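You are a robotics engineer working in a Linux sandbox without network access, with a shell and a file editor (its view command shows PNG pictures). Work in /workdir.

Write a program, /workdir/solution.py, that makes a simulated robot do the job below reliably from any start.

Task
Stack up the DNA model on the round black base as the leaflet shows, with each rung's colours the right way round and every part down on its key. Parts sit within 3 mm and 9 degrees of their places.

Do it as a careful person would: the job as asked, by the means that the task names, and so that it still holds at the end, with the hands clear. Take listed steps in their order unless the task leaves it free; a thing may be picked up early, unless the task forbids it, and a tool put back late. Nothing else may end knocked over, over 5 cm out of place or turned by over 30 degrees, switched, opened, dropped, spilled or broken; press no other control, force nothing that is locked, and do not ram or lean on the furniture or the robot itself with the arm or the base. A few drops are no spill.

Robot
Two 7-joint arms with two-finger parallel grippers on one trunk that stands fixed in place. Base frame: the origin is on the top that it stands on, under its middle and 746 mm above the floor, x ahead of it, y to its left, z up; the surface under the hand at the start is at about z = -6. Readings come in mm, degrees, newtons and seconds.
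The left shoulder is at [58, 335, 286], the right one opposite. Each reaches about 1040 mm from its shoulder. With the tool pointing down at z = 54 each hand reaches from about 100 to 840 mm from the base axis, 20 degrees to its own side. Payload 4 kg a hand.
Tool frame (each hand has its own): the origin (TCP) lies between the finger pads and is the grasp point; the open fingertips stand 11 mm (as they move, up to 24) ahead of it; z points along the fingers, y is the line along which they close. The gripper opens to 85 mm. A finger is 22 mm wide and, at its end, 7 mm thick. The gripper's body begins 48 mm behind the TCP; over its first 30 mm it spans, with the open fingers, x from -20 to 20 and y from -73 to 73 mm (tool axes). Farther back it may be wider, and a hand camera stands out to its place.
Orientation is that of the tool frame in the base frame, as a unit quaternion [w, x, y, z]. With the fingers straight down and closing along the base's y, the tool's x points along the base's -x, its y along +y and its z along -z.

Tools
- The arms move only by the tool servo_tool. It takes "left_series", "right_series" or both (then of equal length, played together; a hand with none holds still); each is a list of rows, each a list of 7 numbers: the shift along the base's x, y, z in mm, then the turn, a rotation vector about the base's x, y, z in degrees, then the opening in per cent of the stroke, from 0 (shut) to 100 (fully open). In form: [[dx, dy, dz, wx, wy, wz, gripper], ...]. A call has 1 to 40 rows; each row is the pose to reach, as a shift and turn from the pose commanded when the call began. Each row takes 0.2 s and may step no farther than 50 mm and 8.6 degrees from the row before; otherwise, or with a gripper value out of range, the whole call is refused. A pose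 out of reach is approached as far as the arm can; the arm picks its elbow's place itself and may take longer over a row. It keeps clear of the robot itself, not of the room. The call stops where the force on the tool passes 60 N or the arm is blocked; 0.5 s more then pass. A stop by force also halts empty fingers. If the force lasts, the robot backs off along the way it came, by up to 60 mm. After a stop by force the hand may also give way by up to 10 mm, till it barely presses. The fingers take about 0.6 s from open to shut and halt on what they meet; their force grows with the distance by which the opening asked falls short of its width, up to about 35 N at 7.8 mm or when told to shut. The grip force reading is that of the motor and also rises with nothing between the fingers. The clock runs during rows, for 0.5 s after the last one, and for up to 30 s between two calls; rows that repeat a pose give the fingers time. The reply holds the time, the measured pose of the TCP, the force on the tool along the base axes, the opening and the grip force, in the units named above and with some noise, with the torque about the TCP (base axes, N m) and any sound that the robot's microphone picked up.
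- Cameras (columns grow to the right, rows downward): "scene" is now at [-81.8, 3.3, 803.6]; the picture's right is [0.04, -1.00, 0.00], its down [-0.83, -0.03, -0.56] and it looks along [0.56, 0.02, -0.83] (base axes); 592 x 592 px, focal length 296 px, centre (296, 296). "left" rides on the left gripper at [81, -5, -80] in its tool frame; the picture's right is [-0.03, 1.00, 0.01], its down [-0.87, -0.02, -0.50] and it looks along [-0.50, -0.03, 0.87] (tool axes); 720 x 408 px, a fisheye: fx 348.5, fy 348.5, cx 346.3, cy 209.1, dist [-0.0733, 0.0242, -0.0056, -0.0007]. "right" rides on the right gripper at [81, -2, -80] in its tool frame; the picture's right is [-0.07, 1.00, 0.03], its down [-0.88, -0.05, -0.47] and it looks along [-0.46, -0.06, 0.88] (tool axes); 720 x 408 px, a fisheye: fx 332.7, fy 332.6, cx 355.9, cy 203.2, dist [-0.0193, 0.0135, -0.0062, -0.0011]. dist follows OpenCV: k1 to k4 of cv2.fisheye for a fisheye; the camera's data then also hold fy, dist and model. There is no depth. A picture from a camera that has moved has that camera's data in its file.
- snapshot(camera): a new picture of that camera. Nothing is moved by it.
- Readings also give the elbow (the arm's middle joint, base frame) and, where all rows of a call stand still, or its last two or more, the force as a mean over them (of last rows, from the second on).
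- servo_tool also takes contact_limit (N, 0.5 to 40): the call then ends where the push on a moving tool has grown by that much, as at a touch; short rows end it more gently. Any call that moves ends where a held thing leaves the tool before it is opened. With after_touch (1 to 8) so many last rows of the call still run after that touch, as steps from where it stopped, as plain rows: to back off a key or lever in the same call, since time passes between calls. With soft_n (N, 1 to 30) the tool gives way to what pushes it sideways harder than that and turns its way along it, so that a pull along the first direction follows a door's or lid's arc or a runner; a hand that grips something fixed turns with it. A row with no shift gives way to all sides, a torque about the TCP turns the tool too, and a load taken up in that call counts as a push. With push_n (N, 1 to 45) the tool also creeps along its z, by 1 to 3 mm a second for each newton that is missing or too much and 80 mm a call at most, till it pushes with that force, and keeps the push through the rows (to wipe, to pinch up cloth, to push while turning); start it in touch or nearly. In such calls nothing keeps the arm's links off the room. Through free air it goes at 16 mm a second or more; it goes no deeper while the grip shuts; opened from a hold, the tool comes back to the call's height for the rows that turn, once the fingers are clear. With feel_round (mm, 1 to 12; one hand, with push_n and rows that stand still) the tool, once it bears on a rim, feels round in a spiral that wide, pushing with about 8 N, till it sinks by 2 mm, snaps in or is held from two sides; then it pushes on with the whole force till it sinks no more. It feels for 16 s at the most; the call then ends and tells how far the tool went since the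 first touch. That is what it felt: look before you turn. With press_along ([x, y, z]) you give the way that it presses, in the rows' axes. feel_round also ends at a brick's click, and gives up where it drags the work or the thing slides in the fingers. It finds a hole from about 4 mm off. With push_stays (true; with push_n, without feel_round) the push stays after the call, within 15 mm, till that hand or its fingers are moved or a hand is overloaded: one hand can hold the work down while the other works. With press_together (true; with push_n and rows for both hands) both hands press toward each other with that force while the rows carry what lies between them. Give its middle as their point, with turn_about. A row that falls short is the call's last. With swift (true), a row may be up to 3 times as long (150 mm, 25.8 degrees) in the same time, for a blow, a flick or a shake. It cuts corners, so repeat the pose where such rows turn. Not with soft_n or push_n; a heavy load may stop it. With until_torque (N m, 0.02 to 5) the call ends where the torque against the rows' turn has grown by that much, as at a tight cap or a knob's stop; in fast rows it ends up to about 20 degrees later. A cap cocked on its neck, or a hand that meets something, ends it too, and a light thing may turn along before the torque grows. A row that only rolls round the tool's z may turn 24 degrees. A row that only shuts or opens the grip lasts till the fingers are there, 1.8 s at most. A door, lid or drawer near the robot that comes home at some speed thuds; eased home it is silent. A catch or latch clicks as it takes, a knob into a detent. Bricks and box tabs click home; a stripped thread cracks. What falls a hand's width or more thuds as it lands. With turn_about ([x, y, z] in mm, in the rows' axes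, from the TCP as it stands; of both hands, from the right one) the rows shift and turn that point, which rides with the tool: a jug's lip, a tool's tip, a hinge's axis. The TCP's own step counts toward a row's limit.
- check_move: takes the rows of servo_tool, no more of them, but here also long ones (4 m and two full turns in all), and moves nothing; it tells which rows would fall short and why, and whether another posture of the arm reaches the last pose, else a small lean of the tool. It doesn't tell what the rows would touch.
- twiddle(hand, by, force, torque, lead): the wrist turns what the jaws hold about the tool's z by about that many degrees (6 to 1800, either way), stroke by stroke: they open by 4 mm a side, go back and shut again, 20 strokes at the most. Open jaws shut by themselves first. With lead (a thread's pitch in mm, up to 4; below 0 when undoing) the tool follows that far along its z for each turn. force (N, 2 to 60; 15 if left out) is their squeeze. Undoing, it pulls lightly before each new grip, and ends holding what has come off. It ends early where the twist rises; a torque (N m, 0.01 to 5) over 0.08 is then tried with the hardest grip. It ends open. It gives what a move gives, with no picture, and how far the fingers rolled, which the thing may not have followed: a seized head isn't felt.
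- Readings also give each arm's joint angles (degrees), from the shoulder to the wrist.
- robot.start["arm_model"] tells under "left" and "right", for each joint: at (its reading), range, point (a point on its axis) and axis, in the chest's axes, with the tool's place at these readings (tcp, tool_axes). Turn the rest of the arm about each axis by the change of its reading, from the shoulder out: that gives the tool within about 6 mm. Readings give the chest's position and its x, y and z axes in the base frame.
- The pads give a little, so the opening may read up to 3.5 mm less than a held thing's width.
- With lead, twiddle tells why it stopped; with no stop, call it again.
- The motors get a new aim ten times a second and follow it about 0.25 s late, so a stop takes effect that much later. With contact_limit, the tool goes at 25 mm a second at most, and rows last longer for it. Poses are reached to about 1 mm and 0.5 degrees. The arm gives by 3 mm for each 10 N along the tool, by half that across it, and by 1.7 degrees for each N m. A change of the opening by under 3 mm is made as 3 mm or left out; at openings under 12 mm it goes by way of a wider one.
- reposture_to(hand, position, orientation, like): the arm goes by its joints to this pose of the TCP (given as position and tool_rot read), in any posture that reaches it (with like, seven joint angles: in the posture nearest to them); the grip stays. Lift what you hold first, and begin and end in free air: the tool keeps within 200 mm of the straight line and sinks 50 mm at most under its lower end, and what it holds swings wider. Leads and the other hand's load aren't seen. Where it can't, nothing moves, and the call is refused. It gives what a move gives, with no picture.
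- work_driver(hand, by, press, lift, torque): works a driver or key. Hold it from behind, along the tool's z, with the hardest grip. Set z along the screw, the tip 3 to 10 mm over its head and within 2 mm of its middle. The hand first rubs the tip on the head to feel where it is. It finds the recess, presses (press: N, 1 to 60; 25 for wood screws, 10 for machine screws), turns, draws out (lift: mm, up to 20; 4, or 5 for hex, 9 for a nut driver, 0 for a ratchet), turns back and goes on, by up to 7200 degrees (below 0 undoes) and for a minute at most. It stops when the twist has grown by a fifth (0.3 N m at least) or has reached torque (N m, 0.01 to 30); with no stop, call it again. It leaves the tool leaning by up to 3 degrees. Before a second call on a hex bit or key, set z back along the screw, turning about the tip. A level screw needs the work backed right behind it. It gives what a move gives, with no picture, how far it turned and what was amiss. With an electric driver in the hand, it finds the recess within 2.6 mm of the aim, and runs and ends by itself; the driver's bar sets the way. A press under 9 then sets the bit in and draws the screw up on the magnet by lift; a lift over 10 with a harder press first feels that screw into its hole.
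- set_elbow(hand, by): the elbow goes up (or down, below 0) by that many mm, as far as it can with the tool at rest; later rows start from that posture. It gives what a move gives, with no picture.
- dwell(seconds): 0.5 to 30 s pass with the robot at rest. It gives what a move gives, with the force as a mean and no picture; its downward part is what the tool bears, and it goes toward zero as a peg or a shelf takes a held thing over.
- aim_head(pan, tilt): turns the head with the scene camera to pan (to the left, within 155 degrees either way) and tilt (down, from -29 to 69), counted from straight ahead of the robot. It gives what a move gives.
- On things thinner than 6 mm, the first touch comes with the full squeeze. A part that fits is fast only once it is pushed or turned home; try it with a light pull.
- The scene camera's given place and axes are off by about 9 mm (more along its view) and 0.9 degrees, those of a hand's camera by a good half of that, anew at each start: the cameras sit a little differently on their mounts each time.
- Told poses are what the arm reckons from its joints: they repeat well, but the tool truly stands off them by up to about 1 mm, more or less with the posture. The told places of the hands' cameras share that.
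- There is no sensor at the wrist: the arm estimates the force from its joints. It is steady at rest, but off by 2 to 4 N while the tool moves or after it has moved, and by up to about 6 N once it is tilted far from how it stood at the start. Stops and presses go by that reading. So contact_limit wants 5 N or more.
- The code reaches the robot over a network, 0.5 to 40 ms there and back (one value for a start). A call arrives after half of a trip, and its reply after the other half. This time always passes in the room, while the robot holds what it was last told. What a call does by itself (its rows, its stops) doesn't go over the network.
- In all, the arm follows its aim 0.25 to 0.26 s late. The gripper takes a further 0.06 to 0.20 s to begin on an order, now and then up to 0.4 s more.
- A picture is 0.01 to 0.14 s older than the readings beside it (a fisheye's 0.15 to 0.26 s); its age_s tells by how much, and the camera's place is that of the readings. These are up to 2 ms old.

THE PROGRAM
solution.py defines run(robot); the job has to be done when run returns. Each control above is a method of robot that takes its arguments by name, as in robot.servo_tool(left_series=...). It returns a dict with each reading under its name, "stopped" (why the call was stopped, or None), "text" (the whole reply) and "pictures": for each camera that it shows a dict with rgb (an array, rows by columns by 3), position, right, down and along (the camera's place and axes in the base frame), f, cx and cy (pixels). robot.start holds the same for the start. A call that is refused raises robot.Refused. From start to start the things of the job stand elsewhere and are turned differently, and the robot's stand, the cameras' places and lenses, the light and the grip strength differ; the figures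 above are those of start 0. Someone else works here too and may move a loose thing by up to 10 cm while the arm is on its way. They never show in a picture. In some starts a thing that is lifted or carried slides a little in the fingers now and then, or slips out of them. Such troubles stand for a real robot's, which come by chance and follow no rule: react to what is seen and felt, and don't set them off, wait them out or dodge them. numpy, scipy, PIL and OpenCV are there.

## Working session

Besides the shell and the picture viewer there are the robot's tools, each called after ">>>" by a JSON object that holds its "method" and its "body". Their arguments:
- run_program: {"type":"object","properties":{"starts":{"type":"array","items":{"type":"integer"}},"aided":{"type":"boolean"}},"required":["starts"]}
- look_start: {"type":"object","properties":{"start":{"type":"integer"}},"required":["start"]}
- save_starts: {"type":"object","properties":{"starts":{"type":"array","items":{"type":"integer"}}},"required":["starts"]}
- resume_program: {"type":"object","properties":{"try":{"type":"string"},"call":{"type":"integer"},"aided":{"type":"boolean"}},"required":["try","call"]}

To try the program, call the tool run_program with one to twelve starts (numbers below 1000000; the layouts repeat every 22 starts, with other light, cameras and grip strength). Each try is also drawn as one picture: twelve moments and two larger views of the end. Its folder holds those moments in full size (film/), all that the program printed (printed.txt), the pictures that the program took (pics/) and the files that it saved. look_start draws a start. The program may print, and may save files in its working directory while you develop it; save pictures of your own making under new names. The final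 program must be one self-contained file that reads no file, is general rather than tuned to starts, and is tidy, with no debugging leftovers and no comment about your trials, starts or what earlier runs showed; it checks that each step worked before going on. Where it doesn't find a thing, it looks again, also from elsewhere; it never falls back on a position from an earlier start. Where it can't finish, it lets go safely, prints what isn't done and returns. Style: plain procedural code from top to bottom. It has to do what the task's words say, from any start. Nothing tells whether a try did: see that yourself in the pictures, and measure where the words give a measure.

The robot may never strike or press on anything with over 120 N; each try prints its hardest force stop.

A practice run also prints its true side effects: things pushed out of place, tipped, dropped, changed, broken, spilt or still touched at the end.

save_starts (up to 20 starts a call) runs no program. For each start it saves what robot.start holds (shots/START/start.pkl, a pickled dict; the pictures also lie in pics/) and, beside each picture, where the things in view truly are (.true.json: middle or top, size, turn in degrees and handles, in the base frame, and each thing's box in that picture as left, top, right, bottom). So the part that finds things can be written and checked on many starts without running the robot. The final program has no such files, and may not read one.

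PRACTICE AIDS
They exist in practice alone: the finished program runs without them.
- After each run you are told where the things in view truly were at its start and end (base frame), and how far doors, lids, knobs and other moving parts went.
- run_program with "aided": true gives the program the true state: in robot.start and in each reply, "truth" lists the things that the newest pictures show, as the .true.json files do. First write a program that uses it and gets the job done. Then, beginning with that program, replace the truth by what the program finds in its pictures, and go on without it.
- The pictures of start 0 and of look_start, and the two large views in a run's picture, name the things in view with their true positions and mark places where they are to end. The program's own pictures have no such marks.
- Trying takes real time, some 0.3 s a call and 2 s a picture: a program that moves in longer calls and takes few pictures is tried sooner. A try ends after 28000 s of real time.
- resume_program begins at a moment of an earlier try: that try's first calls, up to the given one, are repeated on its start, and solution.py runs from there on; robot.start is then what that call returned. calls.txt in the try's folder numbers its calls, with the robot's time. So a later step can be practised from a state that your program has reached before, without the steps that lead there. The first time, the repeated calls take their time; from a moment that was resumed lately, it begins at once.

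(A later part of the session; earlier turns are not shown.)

```bash
cd /workdir && cat src/e_survey.py
```

```text
# ---------------------------------------------------------------- getting to know the table

def new_job(robot):
    """What the program knows; the room is filled in as it is seen."""
    job = {"robot": robot, "reading": robot.start, "aim": {}, "opening": {}, "mount": {}, "parked": set(),
           "table": -6.0, "scale": 1.0, "middle": None, "alcove": None, "sheet": None, "base": {}, "boards": [],
           "order": [], "parts": [], "level": 0, "load": None, "failures": []}
    for hand in HANDS:
        job["aim"][hand], job["opening"][hand] = tool_pose(job, hand), STROKE
        job["mount"][hand] = inverse(job["aim"][hand]) @ camera_frame(robot.start["pictures"][hand])
    return job


def overview(job, picture):
    """Finds the base and the leaflet in a picture of the head's. Tells whether both were clear."""
    view = make_view(picture)
    base, scale, roundness = find_base(view, *TABLE_AREA, job["table"], np.arange(0.88, 1.15, 0.03))
    sheet, match = find_leaflet(view, job["table"], (520, 30), 300, np.arange(-135, -44, 4.0))
    sheet, share = fit("leaflet", [view], sheet, 1.0, (20, 20, 2, 1, 1, 5), (4, 3, 2))
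    job.update(middle=base[:2, 3], alcove=base[1, 3], scale=scale, sheet=sheet)
    return roundness > 0.55 and match > 0.6 and share > 0.6


def clear_the_view(job):
    """Parks both arms and looks the table over with the head."""
    overview(job, job["robot"].start["pictures"]["scene"])
    for hand in HANDS:
        high = shifted(job["aim"][hand], max(0, 370 - job["aim"][hand][2, 3]) * UP)
        follow(job, hand, [high])
        aside = frame((420, 0.75 * SHOULDER[hand][1] + 0.4 * job["alcove"], 420), high[:3, :3])
        unroll = 80 * np.sign(joints_of(job, hand)[6]) * np.sign(SHOULDER[hand][1])
        poses = [nudged(high, (0, 0, 0, 0, 0, unroll / 2)), nudged(aside, (0, 0, 0, 0, 0, unroll))]
        mind_elbow(job, hand, poses)
        follow(job, hand, poses)
        park(job, hand)
    for pan, tilt in ((0, 62), (12, 55), (-12, 55), (0, 69)):
        job["reading"] = job["robot"].aim_head(pan=pan, tilt=tilt)
        if overview(job, job["robot"].snapshot(camera="scene")["pictures"]["scene"]):
            return True
    return False


def sight_base(job, view):
    """The base's pose as one view shows it, or None. Its rim has several edges, so several depths are tried."""
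    guess, _, _ = find_base(view, job["middle"] - 190, job["middle"] + 190, job["table"],
                            job["scale"] * np.arange(0.88, 1.13, 0.03))
    rough, _ = fit("base", [view], guess, job["scale"], (20, 20, 20, 3, 3, 10), (16, 12, 8, 5, 3, 2, 1.5))
    ray = rough[:3, 3] - view["pose"][:3, 3]
    pose, share = best_of(fit("base", [view], shifted(levelled(rough, 90), stretch * ray), job["scale"],
                              (20, 20, 20, 1, 1, 10), (3, 2, 1.5, 1.5)) for stretch in np.linspace(-0.04, 0.04, 5))
    if share < 0.78: print("   base", pose[:3, 3].round(1), round(yaw_of(pose), 1), round(share, 2))  #DBG
    return pose if share > 0.65 else None


def solve_mount(job, hand, sightings):
    """The camera's mount, the base's pose and the scale that agree best with all sightings.

    The arm may stand a little off its told pose in each; the last value is the most that it does.
    """
    matches = [match_edges("base", view, pose, job["scale"], 2) for view, pose in sightings]
    weight = 2 * np.sqrt(np.concatenate([match[3] for match in matches]))

    def errors(x):
        mount, strays = nudged(job["mount"][hand], x), x[11:].reshape(-1, 6)
        views = [dict(view, pose=nudged(view["tool"], stray) @ mount) for (view, _), stray in zip(sightings, strays)]
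        misses = edge_errors(views, matches, upright(x[6:9], x[9]), x[10] / job["scale"])
        return np.r_[misses * weight, x[:3] / 7, x[3:6] / 0.5, np.ravel(strays / np.repeat((0.4, 0.1), 3))]

    last = sightings[-1][1]
    guess = np.r_[np.zeros(6), last[:3, 3], yaw_of(last), job["scale"], np.zeros(6 * len(sightings))]
    x = least_squares(errors, guess, x_scale="jac", max_nfev=10).x
    x = least_squares(errors, x, x_scale="jac", loss="soft_l1", max_nfev=20).x
    print("   mount", hand, x[:10].round(2), x[10].round(4), np.abs(x[11:]).max().round(2))  #DBG
    return nudged(job["mount"][hand], x), upright(x[6:9], x[9]), x[10], np.abs(x[11:]).max()


def calibrate(job, hand, offset):
    """Finds how the camera sits on the hand by viewing the base from all round, and ties its
    heights to the fingertips by touching the key. Tells whether the measurements agreed."""
    sightings = []
    job["opening"][hand] = STROKE
    park(job, hand)
    for roll, lean, distance in ((0, 0, 230), (-50, 18, 170), (-85, 0, 150), (-40, -18, 190), (0, 0, 145),
                                 (40, 22, 160), (90, 0, 150), (85, -18, 190), (40, -5, 240)):
        target = np.r_[job["middle"], job["table"] + BASE_TOP]
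        yaw = heading(target - SHOULDER[hand]) + (roll + offset) * np.sign(SHOULDER[hand][1])
        travel(job, hand, viewpoint(job, hand, target, distance, yaw, lean))
        view = look(job, hand)
        pose = sight_base(job, view)
        if pose is not None:
            sightings.append((view, pose))
            job["middle"] = pose[:2, 3]
    yaws = np.array([yaw_of(pose) for _, pose in sightings])
    sightings = [sighting for sighting, yaw in zip(sightings, yaws) if np.median(np.abs(wrap(yaws - yaw))) < 2.5]
    if len(sightings) < 7:
        return False
    mount, base, scale, worst = solve_mount(job, hand, sightings)
    if worst > 1.7:
        return False
    key = apply(base, (POST_TOP + KEY_HEIGHT) * scale * UP)
    outward = turn("z", heading(key - SHOULDER[hand]))[:, 0]
    lean = np.clip(np.degrees((NEAREST_WRIST - np.linalg.norm((key - SHOULDER[hand])[:2])) / WRIST_TO_TCP), 0, 20)
    axes = tool_axes(heading(outward), lean)
    brink = np.abs(outward @ base[:3, :2]) @ (KEY_LENGTH / 2 - 1.3, KEY_WIDTH / 2 - 1.3)
    touch = frame(key + min(lean, 1) * brink * outward - fingertip(0) * axes[:, 2], axes)
    job["opening"][hand] = 0.0
    travel(job, hand, shifted(touch, 8 * UP))
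    touched = feel_toward(job, hand, shifted(touch, -8 * UP), 0.5, 5)
    error = tool_pose(job, hand)[2, 3] - touch[2, 3]
    follow(job, hand, [shifted(touch, 30 * UP)])
    print("   touch", touched, round(error, 2), round(lean, 1))  #DBG
    if not touched or abs(error) > 5:
        return False
    job["scale"] = (scale + job["scale"]) / 2 if job["base"] else scale
    job["mount"][hand], job["base"][hand] = shifted(mount, -error * UP), shifted(base, error * UP)
    job["middle"], job["alcove"], job["table"] = base[:2, 3], base[1, 3], base[2, 3] + error
    return True


def read_leaflet(job):
    """Reads which colour leads in each step, from as many places as it takes to be sure."""
    votes = [dict.fromkeys(PARTNER, 0.0) for _ in SHEET_ARMS]
    for hand in sorted(HANDS, key=lambda hand: -abs(SHOULDER[hand][1] - job["sheet"][1, 3])):
        job["opening"][hand] = STROKE
        for x, y, distance in ((-100, 180, 250), (100, 180, 250), (0, 200, 230), (-150, 120, 200)):
            target = apply(job["sheet"], (x, y, 0))
            facing = viewpoint(job, hand, target, distance, yaw_of(job["sheet"]) - 90, 25)
            roll = split_turn(hand, facing)[2]
            camera = nudged(facing @ job["mount"][hand], (0, 0, 0, 0, 0, np.clip(roll, -130, 130) - roll))
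            tool = raised(job, hand, camera @ inverse(job["mount"][hand]))
            if np.linalg.norm(wrist_offset(hand, tool)) > FARTHEST_WRIST - 20:
                continue
            travel(job, hand, tool)
            view = look(job, hand)
            sheet, _ = find_leaflet(view, job["table"] + 4, job["sheet"][:2, 3], 125,
                                    yaw_of(job["sheet"]) + np.arange(-20, 21, 4.0))
            sheet, share = fit("leaflet", [view], sheet, 1.0, (20, 20, 10, 2, 2, 5), (12, 8, 5, 3, 2))
            print("   sheet", sheet[:3, 3].round(), round(share, 2), [(c, round(float(q), 2)) for c, q in (leading_colour(view, sheet, k) for k in SHEET_ARMS)])  #DBG
            if share < 0.5:
                continue
            job["sheet"] = sheet
            for arms, vote in zip(SHEET_ARMS, votes):
                colour, clarity = leading_colour(view, sheet, arms)
                if colour:
                    vote[colour] += clarity
            if all(2 * max(vote.values()) - sum(vote.values()) > 0.15 for vote in votes):
                return [max(vote, key=vote.get) for vote in votes]
    return None


def building_order(leads):
    """The kind of each part from the bottom up, with its turn against the base."""
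    order = []
    for step, colour in enumerate(leads):
        order.append((colour, TWIST * step) if colour in RUNGS else (PARTNER[colour], TWIST * step + 180))
        order.append(("spacer", TWIST * (step + 1)))
    return order[:-1]


def find_boards(job, views):
    """The outlines of the wooden boards."""
    wood, total = 0.0, 1e-9
    for view in views:
        image, points, seen = plan_view(view, *TABLE_AREA, job["table"] + BOARD_HEIGHT, 1.5)
        weight = seen * (300 / np.linalg.norm(points - view["pose"][:3, 3], axis=2)) ** 6
        wood, total = wood + weight * colour_masks(image)["wood"], total + weight
    mask = cv2.morphologyEx((wood > 0.4 * total).astype(np.uint8), cv2.MORPH_OPEN, np.ones((11, 11), np.uint8))
    mask = cv2.morphologyEx(mask, cv2.MORPH_CLOSE, np.ones((21, 21), np.uint8))
    return [cv2.boxPoints(cv2.minAreaRect(patch[:, :2].astype(np.float32))) for patch in blobs(mask, points, 15000, 1e5)]


def board_depth(job, point):
    """How far a point lies inside a board's outline; below zero it is over the bare table."""
    return max([cv2.pointPolygonTest(board, (float(point[0]), float(point[1])), True) for board in job["boards"]],
               default=-100.0)


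def survey(job, least_rows=1):
    """Maps the loose parts with both hands' cameras, from further places while any is missing."""
    views, sightings = [], []
    for row, (x, yaw, lean) in enumerate(((270, 85, -15), (180, 0, 12), (410, 40, -10))):
        for hand in sorted(HANDS, key=lambda hand: hand in job["parked"]):
            side = np.sign(SHOULDER[hand][1])
            job["opening"][hand] = STROKE
            if row:
                park(job, hand)
            for offset in (70, 175, 280, 385):
                target = np.array([x, job["alcove"] + side * offset, job["table"]])
                outward = heading(target - SHOULDER[hand])
                roll = np.clip(-side * yaw - outward, -75, 75)
                travel(job, hand, viewpoint(job, hand, target, 290, outward + roll, lean))
                views.append(look(job, hand))
                low, high = np.maximum(target[:2] - 300, TABLE_AREA[0]), np.minimum(target[:2] + 300, TABLE_AREA[1])
                sightings += [(part, views[-1]) for part in loose_parts(job, views[-1], low, high)]
        job["parts"] = merged(job, sightings)
        if len(job["boards"]) < 2:
            job["boards"] = find_boards(job, views)
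        if row and count_missing(job, "spacer"):
            job["parts"] += fallen_spacers(job, views)[:count_missing(job, "spacer")]
        print("   survey", row, len(job["parts"]), [(p["kind"], p["pose"][:3, 3].round().tolist(), round(tilt_of(p["pose"]))) for p in job["parts"] if fallen(p["pose"])] or parts_missing(job))  #DBG
        if row + 1 >= least_rows and not parts_missing(job):
            return


def merged(job, sightings):
    """One part for each group of sightings; a white disc on a rung is that rung's hub."""
    groups, parts = [], []
    for part, view in sorted(sightings, key=lambda sighting: (sighting[0]["kind"] == "spacer", -sighting[0]["share"])):
        group = next((group for group in groups if same_part(group[0][0], part, 16)), None)
        if group is None:
            groups.append([(part, view)])
        else:
            group.append((part, view))
    for group in groups:
        kind, pose = group[0][0]["kind"], group[0][0]["pose"]
        views = sorted((view for _, view in group), key=lambda view: apart(view["pose"], pose))[:3]
        pose, _ = fit(kind, views, pose, job["scale"], (8, 8, 4, 5, 5, 10), (5, 3, 2, 1.5))
        sure = len(group) > 1 or group[0][0]["share"] > 0.75
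        if kind != "spacer" or (sure and all(apart(other["pose"], pose) > 18 for other in parts)):
            parts.append({"kind": kind, "pose": right_way_round(kind, views, levelled(pose, 8), job["scale"])})
    return parts


def in_the_open(job, view, point):
    """Whether a point is neither within nor behind the model's stem, the leaflet or the robot's feet."""
    eye, half = view["pose"][:3, 3], HUB_RADIUS * job["scale"] + 2
    stem = np.r_[job["middle"] - half, job["table"]], np.r_[job["middle"] + half, stack_height(job, job["level"])]
    to_sheet, face = inverse(job["sheet"]), ((-SHEET_WIDTH / 2, 0, -5), (SHEET_WIDTH / 2, SHEET_HEIGHT, 5))
    return not (crosses_box(eye, point, *stem) or crosses_box(apply(to_sheet, eye), apply(to_sheet, point), *face)
                or np.any(np.linalg.norm(point[:2] - PILLARS[:, :2], axis=1) < PILLARS[:, 2]))


def loose_parts(job, view, low, high):
    """The parts in a view, without what the model and the leaflet's print only make look like one."""
    return [part for part in spot_parts(view, low, high, job["table"] + 0.6 * BOARD_HEIGHT, job["scale"])
            if in_the_open(job, view, apply(part["pose"], HUB_HEIGHT * UP))]


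def fallen_spacers(job, views):
    """What looks like a spacer that has fallen over, from several sides at once; the clearest first."""
    scale, known, found = job["scale"], other_balls(job, None), []
    for middle in spot_glints(views, job["table"] + 19):
        around = middle + oval_edge((0, 0, 0), 25, 8)[:, :3]
        near = [view for view in views if in_sight(view, around).all() and in_the_open(job, view, middle)]
        near = sorted(near, key=lambda view: np.linalg.norm(view["pose"][:3, 3] - middle))[:3]
        if len(near) < 2 or np.any(np.linalg.norm(known[:, :2] - middle[:2], axis=1) < known[:, 3] + 2):
            continue
        depth = board_depth(job, middle)
        for foot in [job["table"]] * (depth < 10) + [job["table"] + BOARD_HEIGHT] * (depth > -10):
            pose, share = fit_overturned("spacer", near, upright((*middle[:2], foot), 0), scale)
            hub = hub_middle(pose, scale)
            if share > 0.55 and abs(hub[2] - foot - HUB_RADIUS * scale) < 4 and in_the_open(job, near[0], hub):
                found.append({"kind": "spacer", "pose": right_way_round("spacer", near, pose, scale), "share": share})
    return sorted(found, key=lambda part: setbacks(job, part["pose"]) / 600 - part["share"])


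def setbacks(job, pose):
    """The penalty for what has gone wrong near this place before."""
    return sum(penalty for failed, penalty in job["failures"] if apart(failed, pose) < 35)


def other_balls(job, part):
    """The balls of all loose parts but this one."""
    return np.vstack([np.zeros((0, 4))] + [part_balls(other["kind"], other["pose"], job["scale"])
                                           for other in job["parts"] if other is not part])


def same_part(first, second, within):
    return first["kind"] == second["kind"] and apart(first["pose"], second["pose"]) < within


def count_missing(job, kind):
    needed = [other for other, _ in job["order"][job["level"]:]]
    return max(needed.count(kind) - [part["kind"] for part in job["parts"]].count(kind), 0)


def parts_missing(job):
    return any(count_missing(job, kind) for kind in ("spacer", *RUNGS))
```

```bash
cd /workdir && cat src/f_plan.py
```

```text
# ---------------------------------------------------------------- planning

def grip_size(job, by_key):
    return (KEY_WIDTH if by_key else 2 * HUB_RADIUS) * job["scale"]


def key_spins(kind):
    """The tool's turns against a part with which the fingers close on its key."""
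    return (0, 180) if kind == "spacer" else (TWIST, TWIST + 180)


def place_of(job, hand, level):
    """Where the part of this level belongs, going by the base alone."""
    height = (POST_TOP + HUB_HEIGHT * level) * job["scale"]
    return job["base"][hand] @ upright(height * UP, job["order"][level][1])


def strain(job, hand, tool):
    """How awkward a pose is for the arm; infinite where it is out of reach or too near the room."""
    wrist = wrist_offset(hand, tool)
    reach = np.linalg.norm(wrist)
    other_arm = np.linalg.norm(wrist[:2] + SHOULDER[hand][:2] - SHOULDER[OTHER[hand]][:2]) - WRIST_TO_OTHER_ARM
    if not NEAREST_WRIST <= reach <= FARTHEST_WRIST or other_arm < 0:
        return np.inf
    roll = abs(split_turn(hand, tool)[2])
    balls = hand_balls(job, tool)[2:]
    wall = HAND_ROOM - np.max(np.abs(balls[:, 1] - job["alcove"]) + balls[:, 3])
    pillar = np.min(np.linalg.norm(balls[:, None, :2] - PILLARS[:, :2], axis=2) - PILLARS[:, 2] - balls[:, 3:])
    if roll > 150 or wall < 0 or pillar < 0:
        return np.inf
    excess = (roll - 90, 275 - reach, reach - 650, 50 - wall, 30 - pillar, 40 - other_arm)
    return float(np.maximum(excess, 0) @ (0.3, 0.4, 0.3, 0.3, 0.5, 1.0))


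def finger_gap(tool, opening, balls):
    """The least distance from the open fingers to the balls."""
    local = apply(inverse(tool), balls[:, :3])
    local[:, 1] = np.abs(local[:, 1]) - opening / 2
    local[:, 2] -= fingertip(opening)
    gaps = [np.linalg.norm(local - np.clip(local, low, high), axis=1) - balls[:, 3] for low, high in FINGER_BOXES]
    return float(np.min(gaps, initial=100))


def hand_gap(job, tool, balls):
    """The least distance from the hand's body and camera to the balls and the boards."""
    own = hand_balls(job, tool)[6:]
    gaps = np.linalg.norm(own[:, None, :3] - balls[:, :3], axis=2) - own[:, 3:] - balls[:, 3]
    return float(np.min(gaps, initial=np.min(own[:, 2] - own[:, 3]) - job["table"] - BOARD_HEIGHT))


def grasp_on(job, pose, spin, lean, by_key):
    """The tool's pose in the frame of a part, how much of the part's height the pads then cover,
    and how far the fingertips stay from a board that stands higher than they do."""
    axes, size = tool_axes(spin, lean), grip_size(job, by_key)
    toward_corner = np.clip(lean / 5, -5, 5)
    least, top = (HUB_HEIGHT + 0.8, HUB_HEIGHT + KEY_HEIGHT) if by_key else (1.5, HUB_HEIGHT)
    height = least * job["scale"] + (11 - abs(toward_corner)) * np.sin(np.radians(abs(lean)))
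    grasp = frame(height * UP - axes @ (toward_corner, 0, fingertip(size)), axes)
    half = size / 2 + FINGER_ROOM
    tips = apply(pose @ grasp, [(x, side * y, fingertip(size)) for x in (-11, 0, 11) for y in (half, half + 7)
                                for side in (-1, 1)])
    shortfalls = job["table"] + BOARD_HEIGHT - tips[:, 2]
    margin, lift = 100.0, 0.0
    for tip, shortfall in zip(tips, shortfalls):
        if shortfall > 1.5:
            depth = board_depth(job, tip)
            margin = min(margin, max(-depth, 0))
            lift = max(lift, shortfall + 1 if depth > 0 else shortfall - BOARD_HEIGHT)
    return shifted(grasp, lift * UP), top * job["scale"] - height - lift, margin


def ways_to_take(job, part, level):
    """The grasps that reach a part with so many parts on the model, each with its cost."""
    over, others = upside_down(part["pose"]), other_balls(job, part)
    pose = flipped(part["pose"], job["scale"]) if over else part["pose"]
    if part["kind"] == "spacer":
        grips = [(spin, False, 0) for spin in range(0, 360, 15)]
    else:
        grips = [(way + skew, False, abs(skew)) for way in (0, 180) for skew in (-16, -8, 0, 8, 16)]
    if not over:
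        grips += [(spin, True, 60) for spin in key_spins(part["kind"])]
    ways = []
    for leans in ((0, -6, 6, -12, 12), (-18, 18, -24, 24, -30, 30)):
        for lean, (spin, by_key, cost) in product(leans, grips):
            grasp, cover, margin = grasp_on(job, pose, spin, lean, by_key)
            tool = pose @ grasp
            gap = min(finger_gap(tool, grip_size(job, by_key) + 2 * FINGER_ROOM, others), hand_gap(job, tool, others))
            if cover < 3 or gap < 0.5 or rise_needed(job, hand_balls(job, tool)[2:], 4, level).max() > 0:
                continue
            cost += 2 * abs(lean) + 4 * max(7 - gap, 0) + 4 * max(7 - cover, 0) ** 2 + 5 * max(6 - margin, 0)
            cost += 60 * abs(tool[2, 1]) + setbacks(job, tool) + 150 * failed_alike(job, tool)
            firm = cover > 5.5 and abs(lean) <= 12 and not by_key and tilt_of(part["pose"]) < 1
            for hand in HANDS:
                total = cost + strain(job, hand, tool) + 6 * (hand in job["parked"])
                if total < np.inf:
                    ways.append({"part": part, "hand": hand, "grasp": inverse(part["pose"]) @ tool,
                                 "by_key": by_key, "firm": firm, "cost": total})
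        if sum(way["cost"] < 50 for way in ways) > 8:
            break
    return ways


def failed_alike(job, tool):
    """How often the fingers have failed about here, closing along about the same line."""
    return sum(apart(failed, tool) < 25 and abs(failed[:3, 1] @ tool[:3, 1]) > 0.94 for failed, _ in job["failures"])


def direct_plans(job, ways, level):
    """Those of the grasps with which the part can go straight to its place at this level."""
    plans = []
    for way in ways:
        for spin in (0, 180) if way["part"]["kind"] == "spacer" else (0,):
            goal = place_of(job, way["hand"], level) @ upright((0, 0, 0), spin)
            cost = way["cost"] + strain(job, way["hand"], goal @ way["grasp"]) if way["firm"] else np.inf
            if cost < np.inf:
                plans.append(dict(way, goal=goal, cost=cost, deed="stack"))
    return plans


def free_places(job, part):
    """Poses in which the part would lie flat and clear of everything else."""
    others, places = other_balls(job, part), []
    for x, y, yaw in product(range(190, 480, 25), range(-350, 351, 25), range(0, 360, 45)):
        place = upright((x, job["alcove"] + y, job["table"]), yaw)
        balls = part_balls(part["kind"], place, job["scale"])
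        if np.linalg.norm(place[:2, 3] - job["middle"]) < 150 * job["scale"] or rise_needed(job, balls, 25).max() > 0:
            continue
        depths = np.array([board_depth(job, ball) for ball in balls])
        spans = np.linalg.norm(balls[:, None, :2] - others[:, :2], axis=2) - others[:, 3]
        gaps = spans.min(1, initial=100) - balls[:, 3]
        if (depths.min() > 18 or (depths.max() < -18 and depths[0] < -38)) and gaps.min() > 10 and gaps[0] > 25:
            places.append(shifted(place, BOARD_HEIGHT * (depths[0] > 0) * UP))
    return places


def detour_plans(job, ways):
    """Plans that lay the part down somewhere from where it can then go straight to its place."""
    if not ways:
        return []
    part = ways[0]["part"]
    level = job["level"] + [kind for kind, _ in job["order"][job["level"]:]].index(part["kind"])
    places, plans = free_places(job, part), []
    for way in sorted(ways, key=lambda way: way["cost"])[:6]:
        costs = [strain(job, way["hand"], place @ way["grasp"]) + 0.05 * apart(place, part["pose"])
                 + handiness(job, place, level) for place in places]
        for index in np.argsort(costs):
            balls = hand_balls(job, places[index] @ way["grasp"])
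            if costs[index] < np.inf and rise_needed(job, balls, 10).max() <= 0:
                plans.append(dict(way, goal=places[index], cost=100 + way["cost"] + costs[index], deed="lay"))
                break
    return plans


def handiness(job, place, level):
    """The least strain of taking a part upright from this place to that level."""
    least = np.inf
    for hand, spin in product(HANDS, (0, 180)):
        grasp = frame(25 * UP, tool_axes(spin))
        if rise_needed(job, hand_balls(job, place @ grasp), 8, len(job["order"])).max() <= 0:
            least = min(least, strain(job, hand, place @ grasp) + strain(job, hand, place_of(job, hand, level) @ grasp))
    return least


def handover_plans(job, part):
    """Plans that hold a part which lies upside down out to the other hand, for it to take the key."""
    meeting, plans = (440, 0.5 * job["alcove"], job["table"] + 340), []
    ways = sorted(ways_to_take(job, part, job["level"]), key=lambda way: way["cost"])[:24]
    for way, roll, spin in product(ways, range(-90, 91, 30), key_spins(part["kind"])):
        hand = way["hand"]
        goal = frame(meeting, turn("x", -90 * np.sign(SHOULDER[hand][1])) @ tool_axes(roll)) @ inverse(way["grasp"])
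        taking = grasp_on(job, goal, spin, 0, True)[0]
        cost = way["cost"] + 0.05 * abs(roll) + strain(job, OTHER[hand], goal @ taking)
        if cost < np.inf:
            plans.append(dict(way, goal=goal, taking=taking, cost=cost, deed="hand over"))
    return plans


def tipping_plans(job, part):
    """Plans that push over a part which lies on edge with shut fingers, best from the side of its key."""
    pose, others, plans = part["pose"], other_balls(job, part), []
    for side, facing, lean, hand in product((0, 180), (1, -1), (0, -15, 15, -30, 30), HANDS):
        back = turn("z", heading(pose[:3, 2]) + side)[:, 0]
        axes = tool_axes(heading(facing * back), lean)
        corner = hub_middle(pose, job["scale"]) + (18 + 0.2 * abs(lean)) * back + 6 * UP
        tool = frame(corner - axes @ (-11 * facing, 0, fingertip(0)), axes)
        push = -(30 + 0.2 * abs(lean)) * back
        ends = (tool, shifted(tool, push))
        gap = min(min(finger_gap(end, 0, others), hand_gap(job, end, others)) for end in ends)
        if max(rise_needed(job, hand_balls(job, end)[2:], 4).max() for end in ends) <= 0:
            cost = side + abs(lean) + 30 * max(1 - gap, 0) + setbacks(job, tool)
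            cost += max(strain(job, hand, end) for end in ends)
            plans.append({"part": part, "hand": hand, "grasp": inverse(pose) @ tool, "goal": shifted(pose, push),
                          "cost": cost, "deed": "tip"})
    return [plan for plan in plans if plan["cost"] < np.inf]


def first_workable(job, plans):
    """The cheapest plan that the arm can follow, or None."""
    refused = []
    for plan in sorted(plans, key=lambda plan: plan["cost"]):
        hand, pick = plan["hand"], plan["part"]["pose"] @ plan["grasp"]
        if any(hand == other and np.abs(difference(pick, tool)).max() < 10 for other, tool in refused):
            continue
        if can_follow(job, hand, [pick, plan["goal"] @ plan["grasp"]]):
            return plan
        refused.append((hand, pick))
        if len(refused) > 12:
            break
    return None


def preferring(like, plans):
    """The plans, made dearer the more their tool is turned away from a pose that it is near already."""
    if like is not None:
        for plan in plans:
            plan["cost"] += 0.4 * min(np.linalg.norm(difference(plan["part"]["pose"] @ plan["grasp"], like)[3:]), 60)
    return plans


def plan_transfer(job, parts, direct, like):
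    """The best way to bring one of these parts to the model, by way of a clear place if need be."""
    ways = [preferring(like, ways_to_take(job, part, job["level"])) for part in parts]
    for way in sum(ways, []):
        way["cost"] += 0.3 * min(np.linalg.norm(way["part"]["pose"][:2, 3] - job["middle"]) - 170, 0)
    plan = first_workable(job, direct_plans(job, sum(ways, []), job["level"])) if direct else None
    if plan is not None and plan["cost"] < 150:
        return plan
    for some in sorted(ways, key=lambda some: min((way["cost"] for way in some), default=np.inf)):
        detour = first_workable(job, detour_plans(job, some))
        if detour is not None:
            return detour if plan is None or detour["cost"] < plan["cost"] else plan
    return plan


def choose_plan(job, parts, direct, like=None):
    """What to do next with one of these parts; one that has fallen over is righted first if that is easy."""
    plans = [plan for part in parts if fallen(part["pose"])
             for plan in (tipping_plans if on_edge(part["pose"]) else handover_plans)(job, part)]
    righting = first_workable(job, preferring(like, plans))
    if righting is not None and righting["cost"] < 120:
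        return righting
    return plan_transfer(job, [part for part in parts if not fallen(part["pose"])], direct, like) or righting


def soon_blocked(job):
    """The loose parts that can be taken now, but not once the model has grown."""
    near = [part for part in job["parts"] if np.linalg.norm(part["pose"][:2, 3] - job["middle"]) < 170]
    needed = [kind for kind, _ in job["order"][job["level"] + 1:]]
    return [part for part in near if part["kind"] in needed and not fallen(part["pose"])
            and not ways_to_take(job, part, job["level"] + 2) and ways_to_take(job, part, job["level"])]
```

```bash
cd /workdir && cat src/g_task.py; cat dev/log.py
```

```text
# ---------------------------------------------------------------- taking and placing parts

def stereo_pair(job, hand, tool, height):
    """Two views from beside a tool pose, that far above it; none if the hand does not get there."""
    side = tool[:3, 1] * (1, 1, 0) * 30 * np.sign(tool[:3, 1] @ (job["aim"][hand][:3, 3] - tool[:3, 3]) + 0.1)
    pairs = [[raised(job, hand, shifted(tool, way * side + height * UP), job["load"]) for way in ways]
             for ways in ((1, -1), (2, 0), (0, -2))]
    views = []
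    if job["load"] is None:
        job["opening"][hand] = STROKE
    for station in next((pair for pair in pairs if all(strain(job, hand, pose) < np.inf for pose in pair)), pairs[0]):
        if not travel(job, hand, station):
            return []
        views.append(look(job, hand))
    return views


def forget(job, part):
    job["parts"] = [other for other in job["parts"] if other is not part]


def sight_loose(job, hand, views, part):
    """A loose part's pose as the close views show it, or None if it no longer lies there."""
    kind, scale = part["kind"], job["scale"]
    middle = hub_middle(part["pose"], scale) - HUB_HEIGHT / 2 * scale * UP
    spotted = [other for view in views for other in spot_parts(view, middle - 90, middle + 90, middle[2], scale)]
    guesses = [other["pose"] for other in spotted if same_part(other, part, 15)]
    guesses.append(flipped(part["pose"], scale) if kind == "spacer" and upside_down(part["pose"]) else part["pose"])
    pose, share = best_of(measure(kind, views, guess, scale) for guess in guesses)
    if kind != "spacer":
        pose, share = best_of([(pose, share), fit_overturned(kind, views, pose, scale)])
    pose, _ = fit(kind, views, with_key(kind, views, pose, scale), scale, (3, 3, 3, 8, 8, 3), (3, 2, 1.5))
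    pose = right_way_round(kind, views, pose, scale)
    print("  loose", kind, hand, pose[:3, 3].round(1), round(yaw_of(pose), 1), "tilt", round(tilt_of(pose), 1), round(share, 2))  #DBG
    if tilt_of(pose) < (8 if kind == "spacer" else 3):
        pose, _ = fit(kind, views, levelled(pose, 90), scale, (3, 3, 3, 0.02, 0.02, 10), (3, 2, 1.5))
        sink = min(job["base"][hand][2, 3] + np.array([0, BOARD_HEIGHT]) - pose[2, 3], key=abs)
        if abs(sink) < 3.5:
            pose, _ = fit(kind, views, shifted(pose, 0.7 * sink * UP), scale, LYING_FLAT, (4, 3, 2, 1.5))
    on_rung = any(other["kind"] != kind == "spacer" and apart(other["pose"], pose) < 12 for other in spotted)
    return pose if share > 0.55 and not on_rung and (fallen(pose) or colours_right(kind, views, pose, scale)) else None


def measure_loose(job, plan):
    """Measures the plan's part close up. Tells whether it still lies there."""
    hand, part = plan["hand"], plan["part"]
    views = stereo_pair(job, hand, part["pose"] @ plan["grasp"], 55)
    pose = sight_loose(job, hand, views, part) if views else None
    if pose is not None:
        part["pose"] = pose
    return pose is not None


def grip(job, plan):
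    """Lowers the open fingers round the part, shuts them and lifts. Tells whether they took it."""
    hand, part, size = plan["hand"], plan["part"], grip_size(job, plan["by_key"])
    tool = part["pose"] @ plan["grasp"]
    above = shifted(tool, 20 * np.sign(part["pose"][2, 2]) * part["pose"][:3, 2])
    job["opening"][hand] = size + 2 * FINGER_ROOM
    if not travel(job, hand, above):
        return False
    feel_toward(job, hand, tool, 2.5, 9)
    print("  grip", difference(tool_pose(job, hand), tool).round(1), job["reading"]["stopped"])  #DBG
    if np.linalg.norm(difference(tool_pose(job, hand), tool)[:3]) < 2:
        held = inverse(tool_pose(job, hand)) @ part["pose"]
        set_opening(job, hand, 0.0)
        if abs(grip_width(job, hand) - size) > 0.8: print("  WIDTH", grip_width(job, hand), round(size, 1))  #DBG
        if -3.5 < grip_width(job, hand) - size < 1.5:
            job["load"] = {"kind": part["kind"], "pose": shifted(held, (0, -held[1, 3], 0)), "size": size, "hand": hand}
            forget(job, part)
            LIFTED[:] = job["reading"]["time_s"], tool[:3, 3]  #DBG
        else:
            set_opening(job, hand, size + 2 * FINGER_ROOM)
    follow(job, hand, [above], 8)
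    return job["load"] is not None


def in_hand(job, hand, views):
    """Notes how the load sits in the fingers, where it may have slid down. Tells whether it is seen well."""
    load, scale = job["load"], job["scale"]
    tool = inverse(load["pose"])
    views = [dict(view, tool=tool, pose=tool @ job["mount"][hand], screens=np.zeros((0, 4))) for view in views]
    slid, _ = max((fit(load["kind"], views, frame(-depth * UP), scale, SLIDING_DOWN, (6, 4, 2.5, 1.5))
                   for depth in (0, 2.5, 5, 7.5)), key=lambda found: found[1] - 0.015 * abs(found[0][2, 3]))
    guess = frame(slid[2, 3] * (slid[2, 3] < -1.2) * UP)
    pose, share = fit(load["kind"], views, guess, scale, LYING_FLAT, (9, 6, 4, 2.5, 1.5))
    print("  hand", np.r_[pose[:2, 3], slid[2, 3], yaw_of(pose)].round(2), round(share, 2), grip_width(job, hand))  #DBG
    if guess[2, 3]: print("  SLID", load["kind"], guess[2, 3].round(1))  #DBG
    if share < 0.4 or apart(pose, guess) > 2.2:
        return False
    load["pose"] = load["pose"] @ (guess if load["kind"] == "spacer" else pose)
    return True


def release(job, hand):
    """Opens the fingers just clear of the load and lifts them off it."""
    set_opening(job, hand, job["load"]["size"] + 2 * FINGER_ROOM)
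    job["load"] = None
    follow(job, hand, [shifted(job["aim"][hand], 25 * UP)], 8)


def lay_down(job, hand, place):
    """Sets the load down by touch, unless something is in the way there. Tells whether it did."""
    load = job["load"]
    tool = place @ inverse(load["pose"])
    above = shifted(tool, 32 * UP)
    if not (still_holding(job, hand) and travel(job, hand, above)):
        return False
    feel_toward(job, hand, shifted(tool, -12 * UP), 1.2, 7)
    print("  laid", difference(tool_pose(job, hand), tool).round(1), place[:3, 3].round())  #DBG
    if not still_holding(job, hand) or height_over(job, hand, place) > 9:
        follow(job, hand, [above], 8)
        return False
    job["parts"].append({"kind": load["kind"], "pose": place})
    release(job, hand)
    return True


def empty_hand(job):
    """Lays down whatever a hand still holds at a clear place nearby. Tells whether that went as planned."""
    if job["load"] is None:
        return True
    hand, grasp = job["load"]["hand"], inverse(job["load"]["pose"])
    places = [place for place in free_places(job, job["load"]) if strain(job, hand, place @ grasp) < np.inf
              and rise_needed(job, hand_balls(job, place @ grasp), 10).max() <= 0]
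    places.sort(key=lambda place: strain(job, hand, place @ grasp) + min(handiness(job, place, job["level"]), 100)
                + 0.1 * apart(place, job["aim"][hand]))
    while places and still_holding(job, hand):
        if lay_down(job, hand, places[0]):
            return True
        places = [place for place in places if apart(place, places[0]) > 90]
    if still_holding(job, hand):
        feel_toward(job, hand, shifted(job["aim"][hand], (job["table"] - job["aim"][hand][2, 3]) * UP), 2.5, 6)
    else: print("  LOST", job["load"]["kind"], job["aim"][hand][:3, 3].round(), round(job["reading"]["time_s"] - LIFTED[0], 1), LIFTED[1].round(), job["middle"].round())  #DBG
    release(job, hand)
    return False


def tip_over(job, plan):
    """Pushes over a part that lies on edge."""
    hand, start = plan["hand"], plan["part"]["pose"] @ plan["grasp"]
    job["opening"][hand] = 0.0
    if travel(job, hand, shifted(start, 20 * UP)):
        if not feel_toward(job, hand, start, 2.5, 7):
            feel_toward(job, hand, plan["goal"] @ plan["grasp"], 2.5, 7)
        print("  TIP", difference(tool_pose(job, hand), plan["goal"] @ plan["grasp"]).round(1))  #DBG
        follow(job, hand, [shifted(job["aim"][hand], 25 * UP)], 8)


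def hanging(job, hand, tool):
    """A pose with the fingers down from which the hand can swing to this level one."""
    wrist = tool[:3, 3] - WRIST_TO_TCP * tool[:3, 2]
    _, outward, roll = split_turn(hand, tool)
    return raised(job, hand, frame((*wrist[:2], job["table"] + 220), tool_axes(outward + roll)))


def take_key(job, hand, tool):
    """Feels along the fingers for a part in the other hand and shuts them. Tells whether they hold its key."""
    if not follow(job, hand, [tool @ frame(-20 * UP)], 15) or not feel_toward(job, hand, tool @ frame(10 * UP), 1.0, 6):
        return False
    print("  MET", (inverse(tool) @ tool_pose(job, hand))[:3, 3].round(1))  #DBG
    set_opening(job, hand, 0.0)
    print("  TAKEN", grip_width(job, hand))  #DBG
    return still_holding(job, hand) and grip_width(job, hand) < grip_size(job, True) + 4


def hand_over(job, plan):
    """Turns the load over by holding it out level to the other hand. Tells whether that one took it."""
    giver, taker, load = plan["hand"], OTHER[plan["hand"]], job["load"]
    level = {giver: plan["goal"] @ inverse(load["pose"]), taker: plan["goal"] @ plan["taking"] @ frame(-70 * UP)}
    ready = {hand: hanging(job, hand, tool) for hand, tool in level.items()}
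    job["opening"][taker], taken = grip_size(job, True) + 3 * FINGER_ROOM, False
    if travel(job, giver, ready[giver]) and still_holding(job, giver):
        job["parked"].clear()
        if go_to(job, taker, ready[taker]) and all(swing_to(job, hand, tool) for hand, tool in level.items()):
            taken = still_holding(job, giver) and take_key(job, taker, tool_pose(job, giver) @ load["pose"] @ plan["taking"])
            free = giver if taken else taker
            set_opening(job, free, load["size"] + 3 * FINGER_ROOM)
            for hand in (free, OTHER[free]):
                follow(job, hand, [job["aim"][hand] @ frame(-50 * UP)], 12)
        for hand in HANDS:
            swing_to(job, hand, ready[hand])
    if taken:
        load.update(hand=taker, pose=inverse(plan["taking"]), size=grip_size(job, True))
    else:
        load["pose"] = flipped(load["pose"], job["scale"]) @ frame(-KEY_HEIGHT * UP)
    return taken


def move_base(job, hand, pose, share):
    """Notes where this hand sees the base. A slight shift counts only if it is seen clearly, and then by
    half; the turn counts only with a great shift, since the parts hide the marks that show it."""
    old = job["base"][hand]
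    place, yaw = pose[:2, 3], yaw_of(pose)
    if apart(pose, old) < (4 if share > 0.7 else 8):
        place, yaw = old[:2, 3] + 0.5 * (share > 0.7) * (place - old[:2, 3]), yaw_of(old)
    change = upright((*place, old[2, 3]), yaw) @ inverse(old)
    job["base"] = {other: change @ base for other, base in job["base"].items()}
    job["middle"] = place


def fit_base(job, hand, views, guess, reaches):
    """Fits what the parts on it leave to be seen of the base."""
    change = guess @ inverse(job["base"][hand])
    for level, (kind, _) in enumerate(job["order"][:job["level"]]):
        views = [screened(view, part_balls(kind, change @ place_of(job, hand, level), job["scale"])) for view in views]
    return fit("base", views, guess, job["scale"], (5, 5, 0.1, 0.02, 0.02, 3), reaches)


def sight_seat(job, hand, views):
    """Where the next part has to go to fit the top key, or None if the model is not as it was left."""
    scale, level = job["scale"], job["level"]
    base, share = fit_base(job, hand, views, job["base"][hand], (6, 4, 2.5, 1.5))
    print("  base", difference(base, job["base"][hand])[[0, 1, 2, 5]].round(2), round(share, 2))  #DBG
    if share > 0.4:
        move_base(job, hand, base, share)
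    kind, place = (job["order"][level - 1][0], place_of(job, hand, level - 1)) if level else ("base", job["base"][hand])
    top, share = fit(kind, views, place, scale, (3, 3, 0.3, 0.02, 0.02, 5), (9, 6, 4, 2.5, 1.5))
    top = with_key(kind, views, top, scale)
    print("  top", kind, difference(top, place)[[0, 1, 2, 5]].round(2), round(share, 2))  #DBG
    if share < 0.27 or apart(top, place) > (6 if share > 0.4 else 2.5):
        return None
    yaw = yaw_of(top) if abs(wrap(yaw_of(top) - yaw_of(place))) < 8 else yaw_of(place)
    return upright(top[:3, 3], yaw) @ inverse(place) @ place_of(job, hand, level)


def height_over(job, hand, seat):
    return (tool_pose(job, hand) @ job["load"]["pose"])[2, 3] - seat[2, 3]


def lower_onto_key(job, hand, seat):
    """Lowers the load onto the key by touch. Where it stops on the key's bevel, a slight twist to
    and fro lets it in; failing that it tries round about. Tells whether it went all the way down."""
    ahead, aside = turn("z", yaw_of(job["aim"][hand]))[:, :2].T
    key = KEY_HEIGHT * job["scale"]
    for x, y, twist in SEARCH:
        spot, grasp = shifted(seat, x * ahead + y * aside), inverse(job["load"]["pose"])
        hover = shifted(spot @ grasp, (key + 2.5) * UP)
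        follow(job, hand, [hover], 8)
        for twisted in (False, True):
            if still_holding(job, hand):
                feel_toward(job, hand, shifted(spot @ grasp, -5 * UP), 0.7, 7)
            if not still_holding(job, hand):
                return False
            if height_over(job, hand, seat) > (1.5 if twisted else key + 1.5):
                in_hand(job, hand, [look(job, hand)])
                grasp = inverse(job["load"]["pose"])
            height = height_over(job, hand, seat)
            miss = difference(tool_pose(job, hand), spot @ grasp)  #DBG
            print("  lower", (x, y, twist), twisted, bool(job["reading"]["stopped"]), round(height, 1), "off", round(miss[:3] @ ahead, 1), round(miss[:3] @ aside, 1))  #DBG
            if -3.5 < height < (2.4 if twisted else 1.5):
                return True
            if twisted or not 0 < height < key + 1.5:
                break
            pressed = shifted(spot, (height - 2) * UP)
            follow(job, hand, [pressed @ upright((0, 0, 0), twist * share) @ grasp for share in WIGGLE], 8)
        follow(job, hand, [hover], 4)
    return False


def put_on_model(job, hand, goal):
    """Brings the load to its place on the model. Tells whether it is seen to sit there."""
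    views = stereo_pair(job, hand, goal @ inverse(job["load"]["pose"]), 30) if still_holding(job, hand) else []
    if not views or not still_holding(job, hand) or not (in_hand(job, hand, views) or in_hand(job, hand, views[1:])):
        print("  SLIPPED", grip_width(job, hand))  #DBG
        return False
    seat = sight_seat(job, hand, views)
    if seat is None:
        print("  NOSEAT")  #DBG
        return False
    either_way = upright((0, 0, 0), 180 * (abs(wrap(yaw_of(seat) - yaw_of(goal))) > 90))
    seat, place = seat @ either_way, place_of(job, hand, job["level"]) @ either_way
    grasp = inverse(job["load"]["pose"])
    if not follow(job, hand, [shifted(seat @ grasp, 20 * UP)], 15) or not lower_onto_key(job, hand, seat):
        print("  NOT IN")  #DBG
        look(job, hand)  #DBG
        return False
    # The keys have some play, which is taken up toward the true place so that it does not add up.
    slack = np.clip(difference(place, seat), -np.array(PLAY), PLAY)
    slack[2] = height_over(job, hand, seat) + 0.4
    follow(job, hand, [nudged(seat, slack) @ inverse(job["load"]["pose"])], 8)
    release(job, hand)
    views = stereo_pair(job, hand, seat @ grasp, 55)
    return bool(views) and sits_right(job, views, sight_part(job, views, job["level"], seat), seat)


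def sight_part(job, views, level, seat):
    """The part of this level, as the views show it at or just over its seat; None if the hub there is bare."""
    kind, scale = job["order"][level][0], job["scale"]
    _, bare = fit("spacer", views, shifted(seat, -HUB_HEIGHT * scale * UP), scale, (3, 3, 1, 0.5, 0.5, 10))
    pose, share = best_of(fit(kind, views, seat @ upright((0, 0, 0), twist), scale, (3, 3, 5, 0.5, 0.5, 10))
                          for twist in (0, -6, 6))
    if share < 0.45 or pose[2, 3] > seat[2, 3] + 2.8:
        pose, share = measure(kind, views, shifted(seat, 4 * UP), scale, (3, 3, 5, 3, 3, 10))
    pose = with_key(kind, views, pose, scale)
    print("  sits", difference(pose, seat).round(2), round(bare, 2), round(share, 2))  #DBG
    return {"kind": kind, "pose": pose} if share > max(bare, 0.38) and pose[2, 3] > seat[2, 3] - 5 else None


def sits_right(job, views, part, seat):
    """Whether a part is down on its seat, with its colours the right way round."""
    if part is None:
        return False
    miss = difference(part["pose"], seat)
    return (np.linalg.norm(miss[:2]) < 3 and miss[2] < 3 and np.linalg.norm(miss[3:]) < 8
            and colours_right(part["kind"], views, part["pose"], job["scale"]))


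def transfer(job, parts, direct=True):
    """Takes one of these parts to the model or to a clear place. Tells whether it is known to be there now."""
    plan = choose_plan(job, parts, direct)
    for _ in range(3):
        if plan is None:
            break
        part, hand, seen_for = plan["part"], plan["hand"], plan["part"]["pose"] @ plan["grasp"]
        if not measure_loose(job, plan):
            job["failures"].append((seen_for, 120))
            return False
        plan = choose_plan(job, [part], direct, seen_for)
        if plan and plan["hand"] == hand and np.abs(difference(part["pose"] @ plan["grasp"], seen_for)).max() < 32:
            break
    if plan is None:
        print("  NOPLAN")  #DBG
        return False
    print("  plan", plan["hand"], plan["deed"] == "stack", plan.get("by_key"), round(plan["cost"]), "lean", round(180 - tilt_of(plan["grasp"])), plan["deed"])  #DBG
    if plan["deed"] == "tip":
        tip_over(job, plan)
    if plan["deed"] == "tip" or not grip(job, plan):
        job["failures"].append((plan["part"]["pose"] @ plan["grasp"], 20))
        return False
    if plan["deed"] == "hand over":
        taken = hand_over(job, plan)
        return empty_hand(job) and taken
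    done = (put_on_model if plan["deed"] == "stack" else lay_down)(job, plan["hand"], plan["goal"])
    if done and plan["deed"] == "stack":
        job["level"] += 1
    empty_hand(job)
    return done


# ---------------------------------------------------------------- the job

def find_model(job, hand, roll):
    """Looks at the model from one side and notes where its base stands. Gives the views, if they show it."""
    target = np.r_[job["middle"], (job["table"] + 2 * stack_height(job, job["level"])) / 3]
    views = stereo_pair(job, hand, viewpoint(job, hand, target, 210, heading(target - SHOULDER[hand]) + roll, 5), 0)
    if not views:
        return []
    base, share = fit_base(job, hand, views, job["base"][hand], (6, 4, 2.5, 1.5))
    if share < 0.4:
        guesses = [find_base(view, job["middle"] - 190, job["middle"] + 190, base[2, 3], [job["scale"]])[0]
                   for view in views]
        base, share = best_of(fit_base(job, hand, views, guess, (12, 8, 5, 3, 2, 1.5)) for guess in guesses)
    print("  inspect", hand, difference(base, job["base"][hand])[[0, 1, 2, 5]].round(2), round(share, 2))  #DBG
    if share < 0.4:
        return []
    move_base(job, hand, base, share)
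    return views


def top_part(job, hand, views):
    """The level of the highest part that the views show on the model, and that part."""
    for level in reversed(range(min(job["level"] + 1, len(job["order"])))):
        part = sight_part(job, views, level, place_of(job, hand, level))
        if part is not None:
            return level, part
    return -1, None


def inspect_model(job):
    """Counts the parts on the model anew, believing a surprise only once two sides show it.

    Tells whether the model is sound, and gives the top part if that does not sit right.
    """
    verdicts = [(job["level"] - 1, True)]
    for hand, roll in product(sorted(HANDS, key=lambda hand: hand in job["parked"]), (0, -70, 70)):
        views = find_model(job, hand, roll)
        if not views:
            continue
        level, part = top_part(job, hand, views)
        sound = part is None or sits_right(job, views, part, place_of(job, hand, level))
        if (level, sound) in verdicts:
            job["level"] = level + 1 if sound else level
            return sound, None if sound else part
        print("  VERDICT", level, sound)  #DBG
        verdicts.append((level, sound))
    return False, None


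def get_ready(job):
    """Finds the base, calibrates both hands and reads the leaflet. Gives what went wrong, if anything."""
    if not clear_the_view(job):
        return "the base or the leaflet was not found"
    for hand in HANDS:
        if not any(calibrate(job, hand, offset) for offset in (0, 20, -20, 10)):
            return f"the base could not be measured with the {hand} hand"
    leads = read_leaflet(job)
    if leads is None:
        return "the leaflet could not be read"
    job["order"] = building_order(leads)
    return None


def recover(job, least_rows):
    """After a setback: takes off a part that sits wrongly, and maps the loose parts again."""
    _, misfit = inspect_model(job)
    if misfit is not None:
        transfer(job, [misfit], False)
    survey(job, least_rows)


def build(job):
    """Stacks the parts and checks the whole. Gives what went wrong, if anything."""
    survey(job)
    attempts = [0] * len(job["order"])
    for mending in range(3):
        if mending:
            recover(job, 1)
        while job["level"] < len(job["order"]):
            level, kind = job["level"], job["order"][job["level"]][0]
            print("LEVEL", job["level"], kind, job["reading"]["time_s"])  #DBG
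            attempts[level] += 1
            if attempts[level] > MOST_ATTEMPTS:
                return "the next part could not be found, taken or seated"
            urgent = [part for part in soon_blocked(job) if part["kind"] != kind and attempts[level] < 4]
            if not transfer(job, urgent or [part for part in job["parts"] if part["kind"] == kind], not urgent):
                recover(job, attempts[level] // 2)
        if inspect_model(job)[0] and job["level"] == len(job["order"]):
            return None
    return "the finished model is not seen to stand as it should"


def run(robot):
    job = new_job(robot)
    JOB.append(job)  #DBG
    try:
        problem = get_ready(job) or build(job)
    except robot.Refused as refusal:
        problem = f"the robot refused a move ({refusal})"
    with suppress(robot.Refused):
        empty_hand(job)
        for hand in HANDS:
            park(job, hand)
    if problem:
        print(f"Not done: {problem}. The model has {job['level']} of its {2 * len(SHEET_ARMS) - 1} parts.")
    else:
        print("The model is complete.")


np.set_printoptions(suppress=True, linewidth=200)
JOB, CALLS, OUT, LIFTED = [], [0], [], [0, np.zeros(3)]
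MOST_ATTEMPTS = 5
inner_run, real_print = run, print
def print(*a): OUT.append('@%d ' % CALLS[0] + ' '.join(map(str, a)))
def run(robot):
    import pickle, sys, copy, traceback
    log = []
    class Proxy:
        def __getattr__(self, name):
            thing = getattr(robot, name)
            if name in ('start', 'Refused'): return thing
            def call(**kw):
                r = thing(**kw); CALLS[0] += 1
                if name == 'snapshot':
                    job = JOB[0]; h = kw['camera']; p = {k: v for k, v in r['pictures'][h].items() if k != 'rgb'}
                    f = sys._getframe(1); tag = []
                    while f and len(tag) < 5: tag.append(f.f_code.co_name); f = f.f_back
                    log.append((CALLS[0], tag, h, p, copy.deepcopy({k: v for k, v in job.items() if k != 'robot' and k != 'reading'}), {k: v for k, v in job['reading'].items() if k not in ('text', 'pictures', 'truth')}, r.get('truth')))
                elif name != 'check_move':
                    odd = [l for l in r['text'].split('\n') if not l.startswith(('time_s', 'left_', 'right_', 'chest', 'head', 'left joints', 'right joints'))]
                    odd = [l[:200] for l in odd if 'so far' not in l and 'as much as was asked' not in l and not ('contact_limit' in kw and 'contact' in l) and 'mean' not in l]
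                    if odd: print('  ', name, odd)
                return r
            return call
    try: inner_run(Proxy())
    except Exception: print(traceback.format_exc())
    finally:
        pickle.dump(log, open('log.pkl', 'wb'))
        open('out.txt', 'w').write('\n'.join(OUT) + '\n')
        real_print(OUT[-1][-150:])
```

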